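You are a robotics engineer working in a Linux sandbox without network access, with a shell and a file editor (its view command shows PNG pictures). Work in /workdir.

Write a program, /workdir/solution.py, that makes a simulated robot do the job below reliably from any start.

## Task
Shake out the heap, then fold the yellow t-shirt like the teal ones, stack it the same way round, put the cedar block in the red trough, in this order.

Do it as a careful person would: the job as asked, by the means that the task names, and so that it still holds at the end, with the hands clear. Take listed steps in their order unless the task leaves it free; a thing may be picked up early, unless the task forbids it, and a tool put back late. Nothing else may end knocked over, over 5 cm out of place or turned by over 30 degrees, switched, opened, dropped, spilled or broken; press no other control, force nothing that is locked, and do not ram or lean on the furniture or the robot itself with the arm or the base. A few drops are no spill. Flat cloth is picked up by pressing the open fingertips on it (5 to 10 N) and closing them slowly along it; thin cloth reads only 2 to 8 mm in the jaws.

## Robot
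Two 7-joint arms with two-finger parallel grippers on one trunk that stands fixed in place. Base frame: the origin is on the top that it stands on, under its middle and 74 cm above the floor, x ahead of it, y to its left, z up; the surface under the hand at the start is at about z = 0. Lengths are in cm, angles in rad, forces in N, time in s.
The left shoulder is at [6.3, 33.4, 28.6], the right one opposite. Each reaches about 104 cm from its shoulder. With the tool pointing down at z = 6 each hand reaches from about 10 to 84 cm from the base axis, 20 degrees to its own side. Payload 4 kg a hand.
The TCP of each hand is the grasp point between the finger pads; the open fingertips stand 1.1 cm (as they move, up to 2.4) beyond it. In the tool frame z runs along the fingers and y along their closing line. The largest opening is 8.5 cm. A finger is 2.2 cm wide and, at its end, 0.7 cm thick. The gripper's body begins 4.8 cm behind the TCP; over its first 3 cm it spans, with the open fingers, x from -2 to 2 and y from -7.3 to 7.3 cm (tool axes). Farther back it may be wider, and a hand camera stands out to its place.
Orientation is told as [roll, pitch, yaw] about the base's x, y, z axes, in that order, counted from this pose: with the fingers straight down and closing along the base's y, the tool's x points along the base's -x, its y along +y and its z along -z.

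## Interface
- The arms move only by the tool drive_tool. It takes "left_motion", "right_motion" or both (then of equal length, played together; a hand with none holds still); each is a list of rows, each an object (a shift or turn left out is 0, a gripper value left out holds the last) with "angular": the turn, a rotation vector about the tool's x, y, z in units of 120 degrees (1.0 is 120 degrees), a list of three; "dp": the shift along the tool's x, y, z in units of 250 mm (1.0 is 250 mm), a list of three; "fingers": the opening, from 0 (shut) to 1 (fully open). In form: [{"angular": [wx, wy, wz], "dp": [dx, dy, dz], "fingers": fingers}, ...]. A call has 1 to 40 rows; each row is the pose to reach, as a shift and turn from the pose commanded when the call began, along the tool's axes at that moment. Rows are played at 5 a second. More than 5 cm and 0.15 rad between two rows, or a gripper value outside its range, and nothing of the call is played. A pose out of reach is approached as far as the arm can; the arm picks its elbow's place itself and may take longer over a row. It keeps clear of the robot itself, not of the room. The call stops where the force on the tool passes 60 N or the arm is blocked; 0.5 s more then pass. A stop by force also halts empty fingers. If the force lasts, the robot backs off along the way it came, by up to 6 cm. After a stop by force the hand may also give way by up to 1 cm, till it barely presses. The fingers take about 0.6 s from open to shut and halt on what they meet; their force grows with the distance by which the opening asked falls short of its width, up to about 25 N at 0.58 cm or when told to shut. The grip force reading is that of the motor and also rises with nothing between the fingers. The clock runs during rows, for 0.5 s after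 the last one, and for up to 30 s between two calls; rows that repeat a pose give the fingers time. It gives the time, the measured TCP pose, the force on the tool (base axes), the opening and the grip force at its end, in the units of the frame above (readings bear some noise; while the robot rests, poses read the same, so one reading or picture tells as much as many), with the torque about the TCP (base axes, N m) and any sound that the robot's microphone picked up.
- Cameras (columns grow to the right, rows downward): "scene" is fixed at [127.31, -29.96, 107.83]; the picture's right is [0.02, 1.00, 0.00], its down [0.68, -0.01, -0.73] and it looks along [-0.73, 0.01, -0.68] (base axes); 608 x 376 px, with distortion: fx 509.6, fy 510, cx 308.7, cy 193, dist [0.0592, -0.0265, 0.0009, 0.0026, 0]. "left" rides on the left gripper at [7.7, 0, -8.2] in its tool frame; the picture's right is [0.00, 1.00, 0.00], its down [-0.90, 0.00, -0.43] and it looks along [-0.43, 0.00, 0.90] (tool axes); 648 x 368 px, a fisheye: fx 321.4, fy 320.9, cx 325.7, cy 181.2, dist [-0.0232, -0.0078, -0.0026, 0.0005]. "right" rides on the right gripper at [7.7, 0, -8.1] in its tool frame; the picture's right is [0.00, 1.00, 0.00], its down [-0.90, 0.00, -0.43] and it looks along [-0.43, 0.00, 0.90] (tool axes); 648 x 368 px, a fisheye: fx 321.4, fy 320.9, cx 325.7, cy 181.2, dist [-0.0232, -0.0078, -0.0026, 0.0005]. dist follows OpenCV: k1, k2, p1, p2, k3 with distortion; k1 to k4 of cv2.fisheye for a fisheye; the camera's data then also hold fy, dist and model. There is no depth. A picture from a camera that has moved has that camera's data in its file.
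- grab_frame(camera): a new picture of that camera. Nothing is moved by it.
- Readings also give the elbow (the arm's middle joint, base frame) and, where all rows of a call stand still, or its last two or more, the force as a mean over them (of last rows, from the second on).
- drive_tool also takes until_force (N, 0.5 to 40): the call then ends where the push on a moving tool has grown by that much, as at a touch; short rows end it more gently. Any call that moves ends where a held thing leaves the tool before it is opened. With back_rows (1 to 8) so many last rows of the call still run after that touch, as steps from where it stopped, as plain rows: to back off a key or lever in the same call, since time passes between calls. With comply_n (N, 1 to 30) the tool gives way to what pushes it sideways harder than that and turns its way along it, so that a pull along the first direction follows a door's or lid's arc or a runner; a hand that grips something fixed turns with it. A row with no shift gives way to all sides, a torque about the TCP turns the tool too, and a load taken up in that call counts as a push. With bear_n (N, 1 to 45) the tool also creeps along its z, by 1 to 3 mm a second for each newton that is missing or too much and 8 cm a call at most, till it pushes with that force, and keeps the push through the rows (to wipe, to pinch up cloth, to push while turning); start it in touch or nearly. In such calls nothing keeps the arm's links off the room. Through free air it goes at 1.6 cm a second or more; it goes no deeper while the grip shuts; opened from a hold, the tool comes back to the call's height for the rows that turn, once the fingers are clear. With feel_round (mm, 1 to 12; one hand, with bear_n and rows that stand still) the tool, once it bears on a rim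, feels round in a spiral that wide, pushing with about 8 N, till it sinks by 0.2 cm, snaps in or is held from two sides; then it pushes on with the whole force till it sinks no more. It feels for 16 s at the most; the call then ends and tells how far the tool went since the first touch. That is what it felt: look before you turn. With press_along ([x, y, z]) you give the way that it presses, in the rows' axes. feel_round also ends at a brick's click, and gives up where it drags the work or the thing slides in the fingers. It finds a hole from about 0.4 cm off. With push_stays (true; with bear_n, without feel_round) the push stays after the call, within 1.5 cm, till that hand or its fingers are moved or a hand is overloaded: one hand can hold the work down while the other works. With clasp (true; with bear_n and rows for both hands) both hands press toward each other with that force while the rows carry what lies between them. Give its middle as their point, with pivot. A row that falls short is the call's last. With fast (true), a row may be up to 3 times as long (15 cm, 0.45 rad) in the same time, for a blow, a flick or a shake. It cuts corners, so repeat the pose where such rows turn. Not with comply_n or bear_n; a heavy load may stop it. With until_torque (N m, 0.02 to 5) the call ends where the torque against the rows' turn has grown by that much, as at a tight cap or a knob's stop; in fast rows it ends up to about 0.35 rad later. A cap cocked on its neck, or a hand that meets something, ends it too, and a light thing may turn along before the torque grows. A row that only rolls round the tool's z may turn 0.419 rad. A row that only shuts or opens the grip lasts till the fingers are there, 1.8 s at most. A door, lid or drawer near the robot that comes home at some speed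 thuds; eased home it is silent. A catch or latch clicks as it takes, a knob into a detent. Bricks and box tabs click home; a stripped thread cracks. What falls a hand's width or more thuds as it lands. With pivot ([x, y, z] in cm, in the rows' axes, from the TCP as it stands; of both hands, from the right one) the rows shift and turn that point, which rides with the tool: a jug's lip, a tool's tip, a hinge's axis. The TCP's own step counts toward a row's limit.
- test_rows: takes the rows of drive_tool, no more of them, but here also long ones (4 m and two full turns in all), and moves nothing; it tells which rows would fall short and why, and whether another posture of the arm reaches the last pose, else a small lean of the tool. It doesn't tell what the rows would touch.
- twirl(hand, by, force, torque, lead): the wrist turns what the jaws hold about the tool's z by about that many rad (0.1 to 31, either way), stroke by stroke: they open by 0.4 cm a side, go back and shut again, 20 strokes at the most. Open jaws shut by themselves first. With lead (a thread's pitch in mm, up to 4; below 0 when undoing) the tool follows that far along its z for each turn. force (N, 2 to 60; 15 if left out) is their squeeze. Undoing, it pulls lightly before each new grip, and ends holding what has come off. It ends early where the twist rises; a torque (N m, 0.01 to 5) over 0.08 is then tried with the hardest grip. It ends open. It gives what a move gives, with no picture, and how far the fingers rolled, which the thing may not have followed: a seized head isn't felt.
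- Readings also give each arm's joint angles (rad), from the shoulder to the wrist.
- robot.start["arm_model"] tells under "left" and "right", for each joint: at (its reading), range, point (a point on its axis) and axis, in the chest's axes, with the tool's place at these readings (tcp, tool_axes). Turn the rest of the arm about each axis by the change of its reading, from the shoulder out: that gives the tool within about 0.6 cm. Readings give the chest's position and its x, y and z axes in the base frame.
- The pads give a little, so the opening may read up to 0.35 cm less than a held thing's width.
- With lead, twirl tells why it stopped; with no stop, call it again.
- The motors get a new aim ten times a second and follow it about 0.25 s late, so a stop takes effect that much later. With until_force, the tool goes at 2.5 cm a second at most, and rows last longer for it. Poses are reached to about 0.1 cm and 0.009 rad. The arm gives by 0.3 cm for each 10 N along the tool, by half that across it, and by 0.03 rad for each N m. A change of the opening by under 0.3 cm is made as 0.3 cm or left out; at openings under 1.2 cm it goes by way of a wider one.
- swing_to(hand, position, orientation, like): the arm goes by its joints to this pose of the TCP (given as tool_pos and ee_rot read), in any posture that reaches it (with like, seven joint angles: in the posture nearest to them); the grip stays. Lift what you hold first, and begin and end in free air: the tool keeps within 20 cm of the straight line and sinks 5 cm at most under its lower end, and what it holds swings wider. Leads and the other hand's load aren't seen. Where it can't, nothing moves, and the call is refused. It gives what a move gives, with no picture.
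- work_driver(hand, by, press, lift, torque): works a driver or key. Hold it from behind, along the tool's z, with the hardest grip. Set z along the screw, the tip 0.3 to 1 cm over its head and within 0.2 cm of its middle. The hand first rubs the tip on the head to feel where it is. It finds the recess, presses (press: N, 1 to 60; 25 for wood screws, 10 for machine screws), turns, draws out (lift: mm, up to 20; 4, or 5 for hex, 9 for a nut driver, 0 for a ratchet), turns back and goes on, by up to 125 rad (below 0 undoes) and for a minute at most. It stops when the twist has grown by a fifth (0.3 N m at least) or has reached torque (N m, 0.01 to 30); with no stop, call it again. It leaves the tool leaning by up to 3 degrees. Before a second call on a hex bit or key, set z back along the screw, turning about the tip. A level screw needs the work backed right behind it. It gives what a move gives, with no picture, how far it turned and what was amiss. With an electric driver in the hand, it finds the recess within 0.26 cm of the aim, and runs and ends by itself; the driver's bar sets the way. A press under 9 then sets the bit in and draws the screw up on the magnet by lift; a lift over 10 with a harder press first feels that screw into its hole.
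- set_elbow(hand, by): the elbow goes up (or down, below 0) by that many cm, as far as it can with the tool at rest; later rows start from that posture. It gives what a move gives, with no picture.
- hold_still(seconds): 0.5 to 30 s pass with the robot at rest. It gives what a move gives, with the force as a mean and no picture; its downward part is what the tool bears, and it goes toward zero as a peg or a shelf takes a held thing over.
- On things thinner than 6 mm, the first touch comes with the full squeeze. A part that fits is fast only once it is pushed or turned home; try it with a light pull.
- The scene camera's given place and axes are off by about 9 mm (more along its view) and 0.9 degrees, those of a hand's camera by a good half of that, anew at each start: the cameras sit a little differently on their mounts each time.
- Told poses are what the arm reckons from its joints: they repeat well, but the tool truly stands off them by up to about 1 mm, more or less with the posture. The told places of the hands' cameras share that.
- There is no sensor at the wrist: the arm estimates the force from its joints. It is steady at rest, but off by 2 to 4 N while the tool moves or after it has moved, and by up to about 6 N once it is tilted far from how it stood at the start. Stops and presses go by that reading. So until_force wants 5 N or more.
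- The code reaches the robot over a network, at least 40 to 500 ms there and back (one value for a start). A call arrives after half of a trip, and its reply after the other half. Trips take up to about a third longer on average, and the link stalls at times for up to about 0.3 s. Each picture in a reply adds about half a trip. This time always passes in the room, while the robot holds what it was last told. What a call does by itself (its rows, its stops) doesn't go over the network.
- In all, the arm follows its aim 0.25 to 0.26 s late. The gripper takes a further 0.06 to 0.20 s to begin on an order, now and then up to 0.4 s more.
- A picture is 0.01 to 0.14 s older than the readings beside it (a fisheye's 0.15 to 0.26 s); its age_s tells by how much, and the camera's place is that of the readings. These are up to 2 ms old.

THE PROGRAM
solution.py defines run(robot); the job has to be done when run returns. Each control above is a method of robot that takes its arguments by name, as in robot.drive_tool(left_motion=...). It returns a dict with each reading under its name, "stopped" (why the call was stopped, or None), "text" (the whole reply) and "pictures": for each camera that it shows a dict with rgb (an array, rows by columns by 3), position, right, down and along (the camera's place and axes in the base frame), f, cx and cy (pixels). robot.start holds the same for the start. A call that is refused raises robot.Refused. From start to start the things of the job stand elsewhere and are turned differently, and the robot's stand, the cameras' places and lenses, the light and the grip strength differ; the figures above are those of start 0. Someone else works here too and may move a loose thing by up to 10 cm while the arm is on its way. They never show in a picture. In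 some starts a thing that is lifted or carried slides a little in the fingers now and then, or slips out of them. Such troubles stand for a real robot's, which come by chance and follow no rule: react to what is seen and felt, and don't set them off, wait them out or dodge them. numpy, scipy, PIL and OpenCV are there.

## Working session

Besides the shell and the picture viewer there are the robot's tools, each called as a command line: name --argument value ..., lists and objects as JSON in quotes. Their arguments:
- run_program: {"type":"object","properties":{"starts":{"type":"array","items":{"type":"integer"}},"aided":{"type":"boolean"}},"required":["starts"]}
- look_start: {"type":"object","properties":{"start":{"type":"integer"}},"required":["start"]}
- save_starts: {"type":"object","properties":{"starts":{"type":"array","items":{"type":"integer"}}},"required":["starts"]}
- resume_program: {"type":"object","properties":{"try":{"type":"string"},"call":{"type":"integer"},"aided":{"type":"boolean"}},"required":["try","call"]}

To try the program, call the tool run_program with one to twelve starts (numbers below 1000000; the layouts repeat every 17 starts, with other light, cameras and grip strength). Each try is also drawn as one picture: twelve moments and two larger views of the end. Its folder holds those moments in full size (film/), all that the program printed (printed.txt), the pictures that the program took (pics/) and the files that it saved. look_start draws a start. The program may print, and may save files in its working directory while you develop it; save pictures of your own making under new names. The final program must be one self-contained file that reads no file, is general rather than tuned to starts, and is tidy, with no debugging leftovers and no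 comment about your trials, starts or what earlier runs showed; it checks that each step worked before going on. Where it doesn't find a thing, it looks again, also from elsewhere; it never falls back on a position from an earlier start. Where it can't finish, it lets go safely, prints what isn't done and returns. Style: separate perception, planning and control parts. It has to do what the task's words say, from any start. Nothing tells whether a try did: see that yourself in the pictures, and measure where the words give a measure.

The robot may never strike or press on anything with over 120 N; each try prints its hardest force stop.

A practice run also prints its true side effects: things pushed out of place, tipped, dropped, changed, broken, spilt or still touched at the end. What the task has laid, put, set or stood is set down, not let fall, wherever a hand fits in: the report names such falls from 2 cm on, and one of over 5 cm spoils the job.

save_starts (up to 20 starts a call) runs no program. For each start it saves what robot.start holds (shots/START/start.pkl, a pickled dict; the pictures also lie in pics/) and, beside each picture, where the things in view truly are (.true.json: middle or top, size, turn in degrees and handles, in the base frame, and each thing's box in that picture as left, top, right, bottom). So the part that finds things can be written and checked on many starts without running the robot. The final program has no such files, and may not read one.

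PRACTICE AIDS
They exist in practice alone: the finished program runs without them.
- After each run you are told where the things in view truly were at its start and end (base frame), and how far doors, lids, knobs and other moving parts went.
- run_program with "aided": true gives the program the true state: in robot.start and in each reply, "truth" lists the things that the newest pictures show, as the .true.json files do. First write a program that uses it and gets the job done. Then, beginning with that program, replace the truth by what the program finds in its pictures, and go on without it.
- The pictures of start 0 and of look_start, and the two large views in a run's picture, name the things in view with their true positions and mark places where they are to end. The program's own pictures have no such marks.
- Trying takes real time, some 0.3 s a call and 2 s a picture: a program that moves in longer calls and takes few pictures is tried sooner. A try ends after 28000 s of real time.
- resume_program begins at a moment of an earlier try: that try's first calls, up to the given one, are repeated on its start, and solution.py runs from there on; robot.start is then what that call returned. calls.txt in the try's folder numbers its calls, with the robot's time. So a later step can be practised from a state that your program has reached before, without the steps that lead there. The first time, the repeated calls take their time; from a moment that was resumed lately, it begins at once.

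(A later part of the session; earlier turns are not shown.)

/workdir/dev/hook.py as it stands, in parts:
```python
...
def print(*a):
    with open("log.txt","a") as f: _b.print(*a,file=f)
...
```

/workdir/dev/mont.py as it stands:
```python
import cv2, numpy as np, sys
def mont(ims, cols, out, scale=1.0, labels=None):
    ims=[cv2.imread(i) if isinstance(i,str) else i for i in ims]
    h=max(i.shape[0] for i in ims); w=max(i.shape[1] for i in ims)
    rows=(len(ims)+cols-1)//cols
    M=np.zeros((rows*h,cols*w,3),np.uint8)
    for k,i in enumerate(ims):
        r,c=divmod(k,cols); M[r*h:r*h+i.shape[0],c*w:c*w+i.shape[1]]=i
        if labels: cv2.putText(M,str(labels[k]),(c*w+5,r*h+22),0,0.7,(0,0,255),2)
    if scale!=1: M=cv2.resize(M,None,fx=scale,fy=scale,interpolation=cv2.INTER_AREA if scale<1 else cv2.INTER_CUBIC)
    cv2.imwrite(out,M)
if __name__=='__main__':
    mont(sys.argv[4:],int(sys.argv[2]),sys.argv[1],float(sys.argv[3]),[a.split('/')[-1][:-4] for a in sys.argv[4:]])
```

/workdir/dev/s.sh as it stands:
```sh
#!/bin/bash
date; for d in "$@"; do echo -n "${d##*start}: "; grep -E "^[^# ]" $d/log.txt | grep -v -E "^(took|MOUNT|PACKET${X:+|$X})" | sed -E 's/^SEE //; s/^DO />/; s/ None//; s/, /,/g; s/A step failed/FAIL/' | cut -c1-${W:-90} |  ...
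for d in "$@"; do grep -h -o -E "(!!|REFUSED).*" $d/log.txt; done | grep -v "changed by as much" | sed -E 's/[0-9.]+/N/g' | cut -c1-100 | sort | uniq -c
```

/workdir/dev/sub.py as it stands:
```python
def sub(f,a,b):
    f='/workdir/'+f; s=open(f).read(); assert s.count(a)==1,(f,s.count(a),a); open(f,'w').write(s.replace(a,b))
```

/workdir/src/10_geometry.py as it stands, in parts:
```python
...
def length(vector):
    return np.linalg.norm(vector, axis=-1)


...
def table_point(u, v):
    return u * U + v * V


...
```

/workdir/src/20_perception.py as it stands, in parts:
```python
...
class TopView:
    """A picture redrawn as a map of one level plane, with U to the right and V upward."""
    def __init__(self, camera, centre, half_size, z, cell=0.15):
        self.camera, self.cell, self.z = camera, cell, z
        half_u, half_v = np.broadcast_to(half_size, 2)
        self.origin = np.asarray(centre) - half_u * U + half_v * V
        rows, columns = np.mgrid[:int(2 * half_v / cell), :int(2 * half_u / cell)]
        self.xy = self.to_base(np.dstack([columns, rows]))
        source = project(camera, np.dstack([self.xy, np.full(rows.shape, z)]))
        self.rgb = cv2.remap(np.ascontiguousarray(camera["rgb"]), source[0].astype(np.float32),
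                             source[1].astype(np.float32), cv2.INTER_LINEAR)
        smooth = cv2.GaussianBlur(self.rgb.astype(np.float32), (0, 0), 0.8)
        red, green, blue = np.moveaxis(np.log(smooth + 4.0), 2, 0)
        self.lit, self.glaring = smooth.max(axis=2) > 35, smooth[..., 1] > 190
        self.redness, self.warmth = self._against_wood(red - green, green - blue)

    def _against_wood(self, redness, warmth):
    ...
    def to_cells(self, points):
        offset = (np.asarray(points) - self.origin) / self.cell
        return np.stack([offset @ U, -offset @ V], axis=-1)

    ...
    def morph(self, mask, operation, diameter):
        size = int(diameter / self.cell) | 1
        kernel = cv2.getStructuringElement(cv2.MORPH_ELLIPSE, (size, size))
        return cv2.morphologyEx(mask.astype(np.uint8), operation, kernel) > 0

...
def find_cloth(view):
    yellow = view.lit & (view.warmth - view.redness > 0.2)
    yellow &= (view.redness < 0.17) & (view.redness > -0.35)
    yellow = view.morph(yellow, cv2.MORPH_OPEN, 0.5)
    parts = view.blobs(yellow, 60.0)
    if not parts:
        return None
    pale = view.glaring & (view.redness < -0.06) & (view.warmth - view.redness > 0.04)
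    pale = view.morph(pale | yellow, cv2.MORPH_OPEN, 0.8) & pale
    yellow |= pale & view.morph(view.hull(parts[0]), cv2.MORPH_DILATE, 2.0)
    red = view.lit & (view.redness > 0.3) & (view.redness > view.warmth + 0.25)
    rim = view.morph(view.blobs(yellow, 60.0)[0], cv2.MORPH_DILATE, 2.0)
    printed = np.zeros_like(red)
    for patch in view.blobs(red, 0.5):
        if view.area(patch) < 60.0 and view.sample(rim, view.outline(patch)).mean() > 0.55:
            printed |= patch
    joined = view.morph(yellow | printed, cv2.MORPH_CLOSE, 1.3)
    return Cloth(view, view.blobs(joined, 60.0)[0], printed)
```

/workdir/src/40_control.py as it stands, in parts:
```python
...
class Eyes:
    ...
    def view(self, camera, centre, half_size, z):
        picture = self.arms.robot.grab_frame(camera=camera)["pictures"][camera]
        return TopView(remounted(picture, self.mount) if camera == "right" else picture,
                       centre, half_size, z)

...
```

```bash
cd /workdir; cut -c1-420 runs/020_start17/log.txt | tail -45; cat runs/020_start17/printed.txt | tail; cat runs/020_start17/*.txt | tail -5 | cut -c1-200; cat dev/o.py
```

```text
#21 SHOT 11 right tray [[12.6, -13.1, 0.2], [17.9, -17.0, 0.2], [15.9, -23.7, 0.2], [6.3, -18.2, 0.1]] [13.7, -21.8, 3.8] 0.21 9.8
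PACKET [34.5, -46.8] 40.8 [16.7, 18.7] 0.0 0.8
MOUNT [0.29, -0.09, 0.23, -0.18, 0.02, -0.04] [34.5, -46.8] 4.5 
#22 SHOT 12 scene packet [[12.6, -13.1, 0.2], [17.9, -17.0, 0.2], [15.9, -23.7, 0.2], [6.3, -18.2, 0.1]] [13.7, -21.8, 3.8] 0.21 9.8
#23 swing t56 w109 r[46.0,-42.0,32.0] f[-0.7,-0.5,1.7] o8.52 g0 q[-0.2,-0.0,0.0]
#24 swing t67 w122 l[21.1,-14.4,30.1] f[2.1,0.3,1.4] o8.52 g0 q[1.3,-0.0,-1.3]
#25 SHOT 13 left packet [[12.6, -13.1, 0.2], [17.9, -17.0, 0.2], [15.9, -23.7, 0.2], [6.3, -18.2, 0.1]] [13.7, -21.8, 3.8] 0.21 9.8
SEE 280 None 
#26 swing t73 w138 l[30.0,44.0,32.0] f[0.7,1.1,1.3] o8.52 g0 q[-0.6,-0.2,0.3]
#27 swing t75 w144 r[17.0,-15.8,18.0] f[1.6,-0.2,1.8] o8.52 g0 q[0.4,-0.6,0.4]
#28 drive t77 w158 r[17.0,-15.8,3.0] f[-0.1,0.8,1.7] o3.44 g0 q[0.7,-0.3,-0.0]
#29 drive t79 w177 r[17.0,-15.8,2.8] f[1.1,-0.7,5.5] o0.6 g15 q[0.8,-0.3,-0.0]
took [0.6]
DO hang
#30 drive t83 w216 r[23.5,14.8,49.7] f[-0.7,0.4,0.9] o0.52 g33 q[1.0,-0.6,-0.2]
#31 drive t87 w261 r[23.3,14.8,50.1] f[0.2,-1.6,1.0] o0.52 g33 q[1.0,-0.6,-0.2]
#32 drive t90 w292 r[56.7,-18.7,3.2] f[-0.5,0.2,2.1] o0.52 g33 q[0.1,-0.3,-0.2]
#33 drive t93 w305 r[56.6,-18.5,20.1] f[-0.6,0.4,1.3] o4.04 g0 q[0.1,-0.3,-0.2]
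#34 swing t96 w311 r[31.9,-6.2,45.8] f[-0.2,-0.3,-1.2] o4.0 g0 q[0.5,-0.3,0.0]
#35 drive t97 w314 r[32.0,-6.2,45.8] f[0.0,-0.8,-1.2] o8.52 g0 q[0.5,-0.3,0.0]
#36 SHOT 14 right hang [[52.2, -8.3, 0.2], [56.4, -20.0, 0.4], [31.9, -8.2, 1.2], [33.3, 11.0, 1.1]] [34.1, 0.8, 0.4] 0.47 4.3
SEE 577 0.45 
DO hem
#37 swing t103 w340 r[58.6,-6.2,18.0] f[-1.1,0.9,1.4] o8.52 g0 q[0.6,0.2,1.6]
#38 swing t108 w354 l[35.2,10.3,18.0] f[0.1,0.1,-0.4] o8.52 g0 q[0.3,-0.4,-0.9]
#39 drive t109 w378 l[35.2,10.4,3.0] f[0.4,0.7,1.1] o3.24 g0 q[0.5,-0.3,-1.0] r[58.6,-6.2,3.0] f[0.8,0.8,1.1] o3.2 g0 q[0.6,0.2,1.7]
#40 drive t112 w441 l[35.2,10.3,2.6] f[0.5,0.3,8.6] o0.44 g3 q[0.5,-0.2,-1.0] r[58.6,-6.2,2.8] f[-1.9,-1.0,8.9] o0.24 g22 q[0.6,0.2,1.7]
took [0.44, 0.24]
#41 drive t116 w477 l[41.6,10.1,41.7] f[1.1,0.2,0.3] o0.28 g33 q[0.1,-0.7,0.6] r[29.4,-15.8,41.8] f[0.9,-0.7,-0.4] o0.2 g22 q[1.0,0.3,-0.1]
#42 drive t118 w495 l[43.0,13.2,41.8] f[-0.8,-2.5,-1.2] o0.28 g33 q[0.0,-0.7,0.7] r[28.0,-18.8,41.9] f[1.1,3.3,0.9] o0.2 g22 q[1.0,0.4,-0.1] !! stopped in row 5 (right hand): the force on the tool changed by as much as was asked; the commanded pose now lies on the row's line, as far along as the tool got
#43 drive t119 w501 l[42.5,12.5,42.0] f[0.7,-0.4,-1.2] o0.28 g33 q[0.0,-0.7,0.7] r[28.2,-18.2,42.0] f[1.2,1.1,1.3] o0.2 g21 q[1.0,0.4,-0.1]
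#44 drive t122 w527 l[42.4,12.5,42.0] f[0.1,-0.2,-1.2] o0.28 g33 q[0.0,-0.7,0.7] r[28.2,-18.2,42.0] f[1.6,2.6,1.0] o0.2 g21 q[1.0,0.4,-0.1]
#45 drive t126 w566 l[58.7,5.1,3.1] f[-0.9,0.0,0.5] o0.28 g33 q[0.4,-0.5,0.7] r[44.1,-25.0,4.0] f[-5.7,5.0,24.7] o0.24 g22 q[0.3,0.4,0.9]
#46 drive t130 w590 l[56.6,5.7,6.3] f[-2.3,2.6,-4.4] o3.16 g0 q[0.4,-0.5,0.8] r[45.4,-26.0,16.8] f[-1.4,0.6,1.5] o3.2 g0 q[0.3,0.4,0.8] !! stopped in row 9 (left hand): the arm was blocked; the commanded pose is now the measured one
A step failed: stopped in row 9 (left hand): the arm was blocked; the commanded pose is now the measured one
#47 drive t132 w594 l[56.8,5.4,6.2] f[-6.2,-2.5,-12.5] o3.88 g0 q[0.4,-0.4,0.9] !! left hand out of reach, approached as far as the arm can: row 6 (row 6: joint 6 at its end (1 is at the shoulder); short by 2.0 cm and 0.0 rad)
#48 drive t134 w597 l[56.7,5.4,6.3] f[-3.4,-3.1,-12.1] o3.92 g0 q[0.5,-0.4,0.9] !! left hand out of reach, approached as far as the arm can: row 5 (row 5: joint 6 at its end (1 is at the shoulder); short by 1.9 cm and 0.0 rad)
#49 drive t136 w601 l[56.7,5.4,6.3] f[-3.3,-3.7,-11.5] o3.92 g0 q[0.5,-0.1,0.9] r[45.9,-26.3,18.6] f[-0.8,1.6,1.3] o4.0 g0 q[0.3,0.4,0.8] !! left hand out of reach, approached as far as the arm can: row 5 (row 5: joint 6 at its end (1 is at the shoulder); short by 1.8 cm and 0.0 rad)
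A step failed: a hand fell short of its goal
#50 drive t137 w604 l[56.6,5.5,6.3] f[-1.1,-5.4,-12.3] o3.92 g0 q[0.5,-0.1,0.9] !! left hand out of reach, approached as far as the arm can: row 5 (row 5: joint 6 at its end (1 is at the shoulder); short by 1.7 cm and 0.0 rad)
#51 drive t139 w609 l[56.6,5.5,6.3] f[-4.7,-4.3,-11.8] o3.92 g0 q[0.5,-0.1,0.9] !! left hand out of reach, approached as far as the arm can: row 5 (row 5: joint 6 at its end (1 is at the shoulder); short by 1.7 cm and 0.0 rad)
#52 drive t141 w614 l[56.6,5.6,6.3] f[-0.1,0.1,-1.5] o3.96 g0 q[0.5,-0.1,0.9] r[46.6,-26.6,20.4] f[-0.2,-1.0,1.0] o4.0 g0 q[0.3,0.5,0.8] !! left hand out of reach, approached as far as the arm can: row 5 (row 5: joint 6 at its end (1 is at the shoulder); short by 1.7 cm and 0.0 rad) stopped in row 6 (left hand): the arm was blocked (hand on something outside); the commanded pose is now the measured one
Not done: shaking out, folding and stacking the yellow t-shirt; putting the cedar block in the red trough
#53 swing t144 w623 l[54.6,10.5,8.5] f[-12.5,-2.0,-5.1] o3.92 g0 q[0.3,-0.1,0.9] !! stopped (left hand): the arm was blocked (hand on something outside); the commanded pose is now the measured one
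#54 swing t147 w627 r[46.0,-42.0,32.0] f[1.0,-0.7,1.0] o4.0 g0 q[-0.2,0.0,0.1]
#53 swing t144 w623 l[54.6,10.5,8.5] f[-12.5,-2.0,-5.1] o3.92 g0 q[0.3,-0.1,0.9] !! stopped (left hand): the arm was blocked (hand on something outside); the commanded pose is now the measured one
#54 swing t147 w627 r[46.0,-42.0,32.0] f[1.0,-0.7,1.0] o4.0 g0 q[-0.2,0.0,0.1]
17.07827842062964 -15.781230150787371
35.17684808212269 10.351572297131643
58.55834999811257 -6.224757012732053
# ortho montage of saved shots:  o.py cols scale files...   (env RAW=1: raw pictures; WIN=u,v,hu,hv; Z; FIT=1)
import sys,pickle,glob,os,time; sys.path.insert(0,'/workdir/dev')
from mont import mont
for f in sorted(glob.glob('/workdir/src/[123]*.py')): exec(open(f).read())
ims=[];ls=[]; W=[float(v) for v in os.environ.get('WIN','29,23,31,27').split(',')]; sc=float(sys.argv[2])
for f in sys.argv[3:]:
    if f=='-': ims.append(np.zeros_like(ims[0])); continue
    if not os.path.exists(f): continue
    d=pickle.load(open(f,'rb')); c=d['cam']; lab=''
    if c['model']!='fisheye' or 'raw' in f or os.environ.get('RAW'): o=cv2.resize(c['rgb'],None,fx=sc,fy=sc,interpolation=cv2.INTER_AREA if sc<1 else cv2.INTER_CUBIC)
    else:
        tv=TopView(c,table_point(*W[:2]),W[2:],float(os.environ.get('Z',.8)),.15/sc); o=tv.rgb; px=lambda p:tuple(int(round(v)) for v in tv.to_cells(np.array(p[:2])))
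        for u in range(-10,90,10):
            for v in range(-30,56,10): cv2.circle(o,px(table_point(u,v)),1 if u*v==0 else 0,(0,0,255),-1)
        if os.environ.get('FIT'):
            C=find_cloth(TopView(c,table_point(30,21),(42,34),.8)); Ls=fit_layouts(C) if C else []
            if Ls:
                cv2.polylines(o,[np.array([px(p) for p in Ls[0].to_base(PATTERN_EDGE)])],True,(0,90,255),1); lab=f' c{Ls[0].cost(C):.2f} a{C.area:.0f}'
        for t in d['truth'] or []:
            if t['name'].startswith('yellow'):
                for k,p in zip('hHSsn',t['own_corners']+[t['neck']]):
                    cv2.circle(o,px(p),1,(255,0,255),-1); cv2.putText(o,k,px(p),0,.42,(160,0,255),1)
        if os.path.exists(f[:-4]+'.txt'):
            for l in open(f[:-4]+'.txt'): cv2.circle(o,px([float(x) for x in l.split()[:2]]),4,(255,0,0),1)
    o=np.ascontiguousarray(o[...,::-1]); cv2.putText(o,f.split('/')[-2].split('start')[-1][:9]+' '+f.split('/')[-1][1:-4].replace('_right','').replace('_left','')+lab,(2,12),0,.42,(0,0,0),1); ims.append(o)
mont(ims,int(sys.argv[1]),os.environ.get('OUT','/workdir/dev/m0.png'))
```

View /workdir/runs/020_start17/film.png

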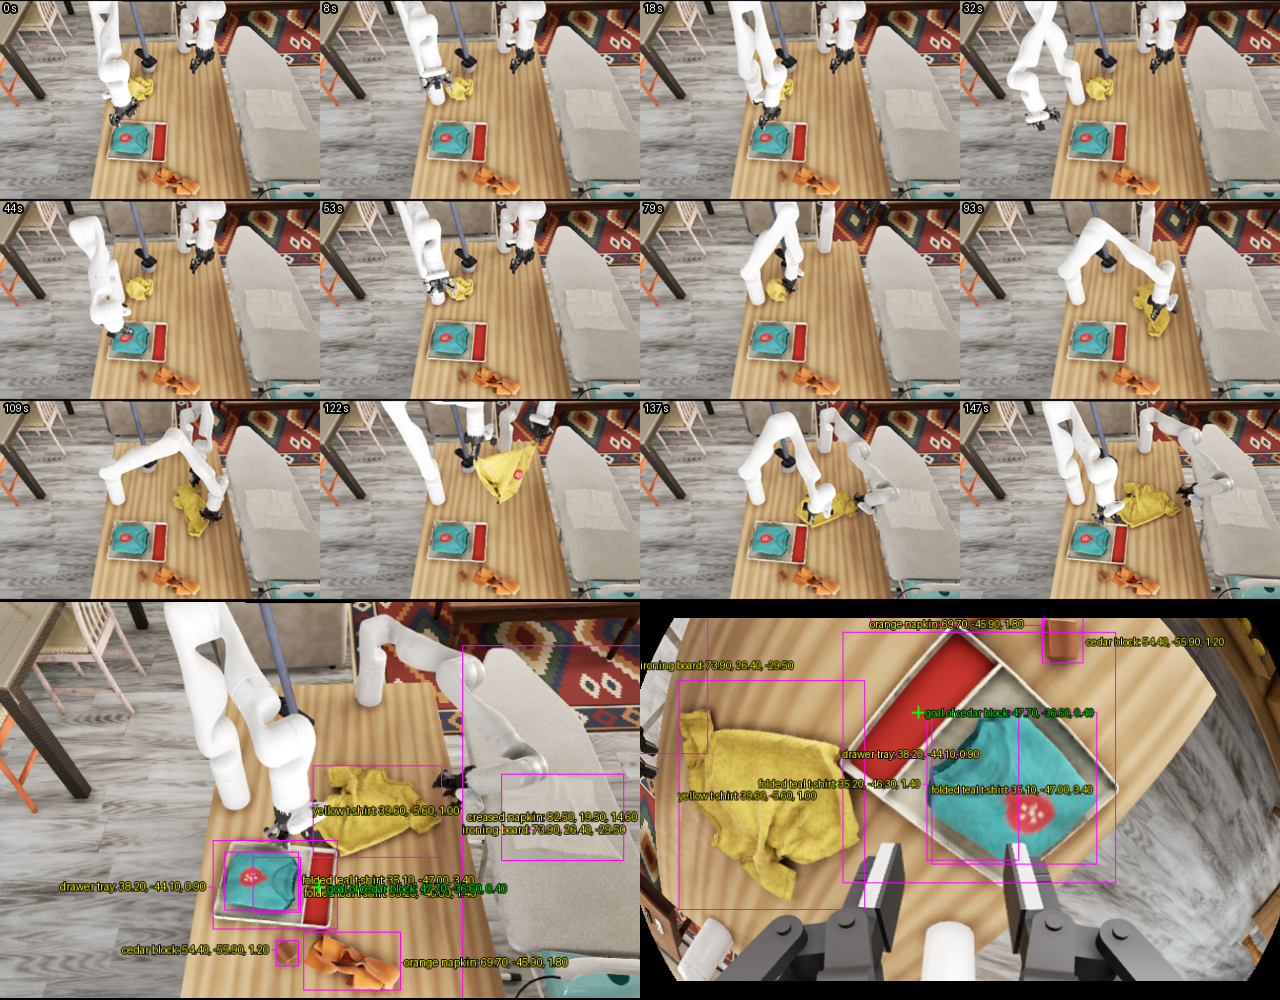

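```bash
cd /workdir; X="SEE|BODY|CRASH" dev/s.sh runs/020* | cut -c1-700; WIN=59,-10,13,13 Z=5.6 python3 dev/o.py 5 1.4 runs/020_start22/*_stack.pkl $(for s in 18 20 21 24 26 29 32; do ls runs/020_start$s/*_patted.pkl | head -1; done)
```

```text
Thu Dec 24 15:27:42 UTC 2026
17: >hang >hem FAIL: stopped in row 9 (left hand): the arm was blocked; the commanded pose is now the mea FAIL: a hand fell short of its goal Not done: shaking out,folding and stacking the yellow t-shirt; putting the cedar block in  t147 w627
18: >hang >hang >sleeves >hang >hang >hang >ends >hem >shoulders >other side >shoulders >fold SIDE True [8.1,8.3,7.9] >fold SIDE True [9.2,8.4,8.0] >fold NEAT -0.5 [17.8,19.2] out 0.4 rag 0.8 pr [-0.9,0.0] z 4.2 >carry True [0.87,0.64] NEAT -0.3 [18.0,18.7] out 0.4 rag 1.0 pr [-1.1,-0.1] z 9.1 PLACE -0.4 [-0.0,-0.3] 3.5 >pat NEAT -0.3 [18.3,19.6] out 0.4 rag 0.7 pr [-1.1,-0.4] z 7.9 PLACE -0.6 [-0.3,-0.2] 4.2 >block >fetch FAIL: the block has been moved >fetch  t729 w2344
19: >hang >hang >ends >hang >hang >hang >ends >hem >other side >shoulders >fold SIDE True [8.8,9.8,9.7] >fold SIDE True [8.5,8.5,8.1] >fold NEAT 0.1 [19.5,19.9] out 0.5 rag 0.8 pr [-0.1,0.4] z 4.2 FAIL: the fold is not neat RuntimeError: cap  t484 w1776
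20: >hang >hang >hang >ends >shoulders >one side >shoulders >fold SIDE True [8.4,9.1,8.7] >fold SIDE True [9.3,9.0,8.2] >fold NEAT -0.6 [18.1,18.9] out 0.4 rag 0.7 pr [0.8,-0.2] z 4.5 >carry True [0.84,0.71] NEAT 0.0 [17.1,18.2] out 0.5 rag 0.9 pr [1.3,-0.6] z 9.0 PLACE -0.4 [0.4,-0.3] 1.9 >pat NEAT -0.4 [17.6,18.8] out 0.7 rag 0.9 pr [1.0,-0.6] z 7.5 PLACE -0.4 [0.2,-0.4] 2.6 >block >fetch FAIL: the block has been moved >fetch  t549 w1894
21: >hang >hang >shoulders >other side >fold SIDE True [8.2,8.5,8.9] >fold SIDE True [9.3,8.3,7.9] >fold NEAT -0.3 [17.7,20.1] out 0.2 rag 0.5 pr [-0.2,1.2] z 3.5 >carry True [0.59,0.9] NEAT 0.0 [17.4,19.2] out 0.4 rag 1.2 pr [-0.0,1.5] z 9.4 PLACE -0.3 [-0.1,-0.8] 2.6 >pat NEAT -0.3 [17.9,19.8] out 0.3 rag 1.0 pr [0.0,1.2] z 7.4 PLACE -0.5 [-0.4,-0.9] 2.0 >block >fetch  t460 w1599
22: >hang >other side >other side >shoulders >fold SIDE True [8.6,9.1,8.6] >fold SIDE True [8.8,9.4,8.9] >fold NEAT -0.3 [18.7,18.9] out 0.5 rag 1.0 pr [-1.1,0.0] z 4.9 >carry True [0.68,0.65] NEAT inf [16.4,18.2] out 2.3 rag 8.2 pr False z 9.7 PLACE 0.3 [0.4,0.1] 6.0 NEAT inf [18.0,18.4] out 1.1 rag 1.1 pr False z 9.7 PLACE -0.2 [-0.1,-0.2] 3.7 FAIL: the shirt does not lie neatly on the pile RuntimeError: cap  t366 w1290
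24: >hang >hang >hang >ends >shoulders >hem >other side >shoulders >fold SIDE True [8.3,9.2,8.8] >fold SIDE True [9.2,8.4,7.9] >fold NEAT -0.4 [18.7,18.9] out 0.4 rag 1.1 pr [-0.4,-0.0] z 5.2 >carry False [5.44,5.4] NEAT -0.6 [18.4,18.9] out 0.4 rag 1.1 pr [0.1,-0.3] z 5.2 >carry True [0.49,0.43] NEAT 0.1 [18.8,18.2] out 0.5 rag 0.6 pr [-0.2,-0.9] z 9.3 PLACE -0.2 [-0.0,-0.2] 3.4 >pat NEAT 0.5 [19.7,18.8] out 0.4 rag 0.8 pr [-0.4,-0.8] z 7.6 PLACE -0.3 [0.0,-0.2] 3.3 NEAT 0.6 [19.7,18.8] out 0.4 rag 0.8 pr [-0.4,-0.8] z 7.6 PLACE -0.3 [0.0,-0.2] 3.3 FAIL: the shirt does not lie neatly on the pile RuntimeError: cap  t542 w1828
26: >hang >other side >hem >shoulders >fold SIDE True [7.6,8.1,8.2] >fold SIDE True [8.6,8.2,7.9] >fold NEAT -0.3 [16.7,19.0] out 0.3 rag 0.9 pr [0.1,1.2] z 4.4 >carry True [0.68,0.61] NEAT -0.0 [16.4,20.0] out 0.4 rag 0.9 pr [0.3,-0.6] z 8.5 PLACE -0.5 [0.1,0.2] 2.8 >pat NEAT -0.5 [16.9,20.5] out 0.3 rag 0.9 pr [0.2,-0.8] z 7.4 PLACE -0.6 [-0.0,0.4] 2.6 >block >fetch  t449 w1629
29: >hang >hang >hang >ends >shoulders >other side >shoulders >fold SIDE True [7.9,9.2,8.7] >fold SIDE True [8.6,8.3,8.4] >fold NEAT -0.4 [18.4,19.8] out 0.7 rag 1.0 pr [-0.9,-0.0] z 3.9 >carry False [5.4,5.43] NEAT -0.6 [17.7,19.4] out 0.5 rag 0.9 pr [-0.7,0.1] z 3.8 >carry True [0.53,0.72] NEAT -0.4 [17.8,18.6] out 0.7 rag 0.7 pr [-0.5,0.0] z 9.0 PLACE -1.0 [0.0,-0.1] 0.7 >pat NEAT -0.7 [18.5,19.4] out 0.4 rag 0.8 pr [-0.5,-0.3] z 7.7 PLACE -1.1 [-0.1,0.0] 1.1 >block >fetch  t569 w1844
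31: >hang >hang >ends >shoulders >hem >fold SIDE True [7.9,8.3,8.3] >fold SIDE False [8.1,7.3,7.1] FAIL: a side fold is crooked RuntimeError: cap  t322 w1208
32: >hang >hang >ends >one side >shoulders >hem >fold SIDE True [8.4,8.4,8.2] >fold SIDE True [8.1,8.5,8.1] >fold NEAT -0.8 [17.9,19.5] out 0.3 rag 0.9 pr [-0.3,-0.1] z 4.1 >carry True [0.68,0.83] NEAT -0.2 [17.9,18.4] out 0.8 rag 0.8 pr [-0.4,0.1] z 9.4 PLACE -0.4 [-0.1,-0.4] -1.4 >pat NEAT -0.7 [18.5,19.1] out 0.4 rag 0.8 pr [-0.5,-0.3] z 7.7 PLACE -1.0 [-0.2,-0.4] -0.6 >block >fetch  t537 w1692
33: >hang >hang >ends >hem >shoulders >hem >other side >fold SIDE True [8.5,9.0,8.7] >fold SIDE True [8.3,8.1,7.9] >fold FAIL: stopped in row 4 (right hand): the held thing left the tool; the commanded pose is n >hang RuntimeError: cap  t478 w1672
      6 !! left hand out of reach, approached as far as the arm can: row N (row N: joint N at its end (N is 
      1 !! stopped (left hand): the arm was blocked (hand on something outside); the commanded pose is now t
      1 !! stopped in row N (left hand): the arm was blocked; the commanded pose is now the measured one
      1 !! stopped in row N (right hand): the held thing left the tool; the commanded pose is now the measur
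```

View /workdir/dev/m0.png

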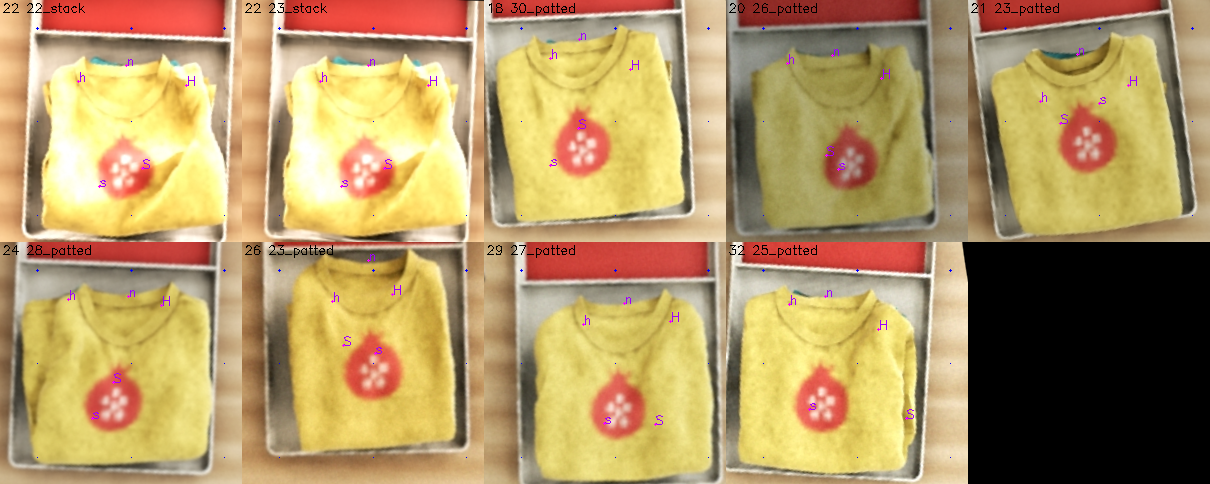

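```bash
cd /workdir; cat dev/t10.py; cat > dev/t11.py <<'E'
import sys,pickle,glob,os; sys.path.insert(0,'/workdir/dev')
from mont import mont
for f in sorted(glob.glob('/workdir/src/[123]*.py')): exec(open(f).read())
ims=[]
for f in sys.argv[1:]:
    c=pickle.load(open(f,'rb'))['cam']; tv=TopView(c,table_point(59,-10),26.0,5.6); C=find_cloth(tv)
    o=tv.rgb.copy()
    if C:
        cv2.polylines(o,[np.round(tv.to_cells(C.edge)).astype(np.int32)],True,(0,0,255),1); o[C.printed]=(0,0,0)
    ims.append(np.ascontiguousarray(o[...,::-1]))
    if os.environ.get('P'):
        for u in np.arange(48,70,1.0):
            p=table_point(u,-14)[None]; x,y=np.round(tv.to_cells(p)[0]).astype(int)
            print(u,tv.rgb[y,x],round(float(tv.redness[y,x]),2),round(float(tv.warmth[y,x]),2))
mont(ims,4,'/workdir/dev/m0.png')
E
P=1 python3 dev/t11.py runs/020_start22/s22*_stack.pkl; RAW=1 python3 dev/o.py 2 0.9 runs/020_start22/s2[0-3]*.pkl
```

```text
import pickle,glob,sys; sys.path.insert(0,'dev')
from mont import mont
for f in sorted(glob.glob('/workdir/src/[123]*.py')): exec(open(f).read())
s=open('dev/old_perc.py').read(); exec(s[s.index('def find_cloth'):].replace('def find_cloth','def old_cloth'))
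R=[]
for f in glob.glob('runs/01[234]*/s*_right_*.pkl'):
    if f.endswith(('_.pkl','tray.pkl','block.pkl')): continue
    cam=pickle.load(open(f,'rb'))['cam']; st='stack' in f
    v=TopView(cam,(34,-49) if st else table_point(27,23),26 if st else (32,26),5.6 if st else .7)
    a,b=old_cloth(v),find_cloth(v)
    if a and b:
        o=v.rgb.copy()
        for c,k in ((a,(0,0,255)),(b,(255,0,0))): cv2.polylines(o,[v.to_cells(c.edge).astype(np.int32)],True,k,1)
        R.append((b.area-a.area,f,cv2.resize(o,(380,310))[...,::-1]))
R.sort(key=lambda r:-r[0]); print(len(R),[(round(r[0]),r[1][5:22]) for r in R[:8]],np.percentile([r[0] for r in R],[50,90]))
mont([r[2] for r in R[:4]],4,'dev/m0.png')
for s in (0,4,5,9,12):
    fs=sorted(glob.glob(f'runs/014_start{s}/*right_block.pkl')); D=pickle.load(open(fs[-1],'rb')); T={t['name']:t for t in D['truth']}
    t=np.array(T['red trough']['top'][:2]); r=find_trough(TopView(D['cam'],t,20,.5)); b=find_block(TopView(D['cam'],t,20,2.8))
    D0=pickle.load(open(fs[0],'rb')); b0t=np.array([x for x in D0['truth'] if x['name'].startswith('ced')][0]['centre'][:2]); b0=find_block(TopView(D0['cam'],b0t,16,2.4))
    print(s,r and (np.round(r[0].to_local(t),2),np.round(r[1],1)),b and np.round(b.origin-T['cedar block']['centre'][:2],2), b0 and np.round(b0.origin-b0t,2))
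48.0 [208 155 105] 0.1 0.09
49.0 [122 103  80] -0.04 -0.07
50.0 [98 80 59] -0.0 0.0
51.0 [252 229 132] -0.1 0.26
52.0 [253 254 181] -0.19 0.03
53.0 [255 255 252] -0.19 -0.27
54.0 [255 255 250] -0.19 -0.26
55.0 [255 255 220] -0.19 -0.14
56.0 [254 254 169] -0.19 0.11
57.0 [248 141 103] 0.32 0.03
58.0 [254 150 128] 0.32 -0.13
59.0 [255 236 222] -0.09 -0.23
60.0 [255 230 215] -0.08 -0.22
61.0 [255 194 172] 0.09 -0.17
62.0 [252 207 163] -0.0 -0.06
63.0 [255 255 224] -0.19 -0.15
64.0 [253 235 134] -0.12 0.23
65.0 [251 211  89] -0.02 0.54
66.0 [255 255 161] -0.19 0.16
67.0 [255 255 154] -0.19 0.21
68.0 [255 255 186] -0.19 0.03
69.0 [255 255 235] -0.19 -0.2
```

View /workdir/dev/m0.png

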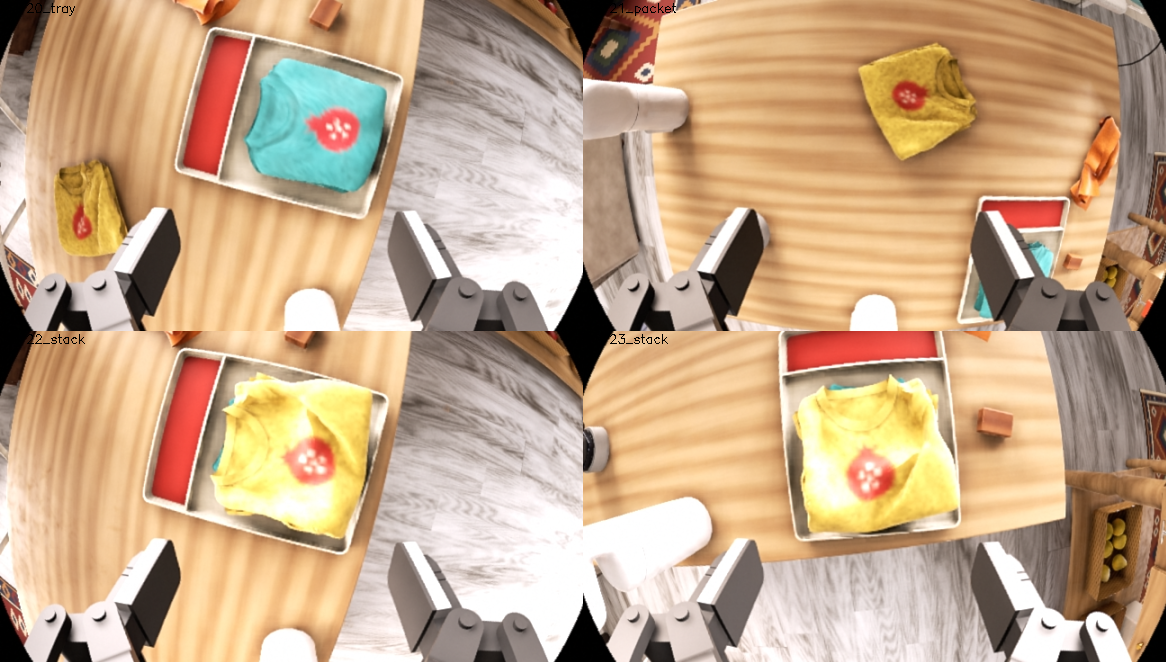

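```bash
cd /workdir; cp src/20_perception.py dev/old_perc.py; python3 - <<'E'
import sys; sys.path.insert(0,'dev')
from sub import sub
sub('src/20_perception.py','''        self.lit, self.glaring = smooth.max(axis=2) > 35, smooth[..., 1] > 190
''','''        self.lit, self.glaring = smooth.max(axis=2) > 35, smooth[..., 1] > 190
        self.red_clipped, self.burnt_out = smooth[..., 0] > 240, smooth[..., :2].min(axis=2) > 249
''')
sub('src/20_perception.py','''    pale = view.morph(pale | yellow, cv2.MORPH_OPEN, 0.8) & pale
''','''    pale = view.morph(pale | view.burnt_out | yellow, cv2.MORPH_OPEN, 0.8)
''')
sub('src/20_perception.py','''    red = view.lit & (view.redness > 0.3) & (view.redness > view.warmth + 0.25)
''','''    red = view.lit & (view.redness > view.warmth + 0.25)
    red &= view.redness > np.where(view.red_clipped, 0.05, 0.3)
''')
E
cat > dev/t10.py <<'E'
import pickle,glob,sys; sys.path.insert(0,'dev')
from mont import mont
from multiprocessing import Pool
for f in sorted(glob.glob('/workdir/src/[123]*.py')): exec(open(f).read())
s=open('dev/old_perc.py').read(); exec(s[s.index('def find_cloth'):].replace('def find_cloth','def old_cloth'))
def one(f):
    cam=pickle.load(open(f,'rb'))['cam']; st='stack' in f or 'patted' in f
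    v=TopView(cam,(34,-49) if st else table_point(27,23),26 if st else (32,26),5.6 if st else .7)
    a,b=old_cloth(v),find_cloth(v)
    if a and b:
        o=v.rgb.copy()
        for c,k in ((a,(0,0,255)),(b,(255,0,0))): cv2.polylines(o,[v.to_cells(c.edge).astype(np.int32)],True,k,1)
        d=0 if a.print_place is None and b.print_place is None else 99 if a.print_place is None or b.print_place is None else length(a.print_place-b.print_place)
        if b.print_place is not None: cv2.circle(o,tuple(int(x) for x in v.to_cells(b.print_place)),3,(0,0,0),-1)
        return (abs(b.area-a.area)+10*d,f,cv2.resize(o,(310,310))[...,::-1],round(b.area-a.area),round(d,1))
fs=[f for f in glob.glob('runs/0[12][490]*/s*_right_*.pkl') if not f.endswith(('_.pkl','tray.pkl','block.pkl'))]
cv2.setNumThreads(1)
R=[r for r in Pool(4).map(one,fs) if r]
R.sort(key=lambda r:-r[0]); print(len(R),[(r[3],r[4],r[1][5:22]) for r in R[:10]])
mont([r[2] for r in R[:4]],4,'dev/m0.png')
E
nproc; time python3 dev/t10.py
```

```text
2
613 [(56, 99, '020_start22/s22_r'), (-12, 99, '019_start8/s33_ri'), (4, np.float64(1.6), '020_start22/s23_r'), (2, np.float64(0.2), '019_start15/s24_r'), (3, np.float64(0.1), '019_start15/s23_r'), (1, np.float64(0.1), '019_start10/s37_r'), (1, np.float64(0.0), '014_start4/s24_ri'), (1, np.float64(0.0), '019_start10/s38_r'), (0, np.float64(0.0), '014_start4/s15_ri'), (0, np.float64(0.1), '019_start6/s22_ri')]
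real	0m31.918s
user	0m57.136s
sys	0m2.457s
```

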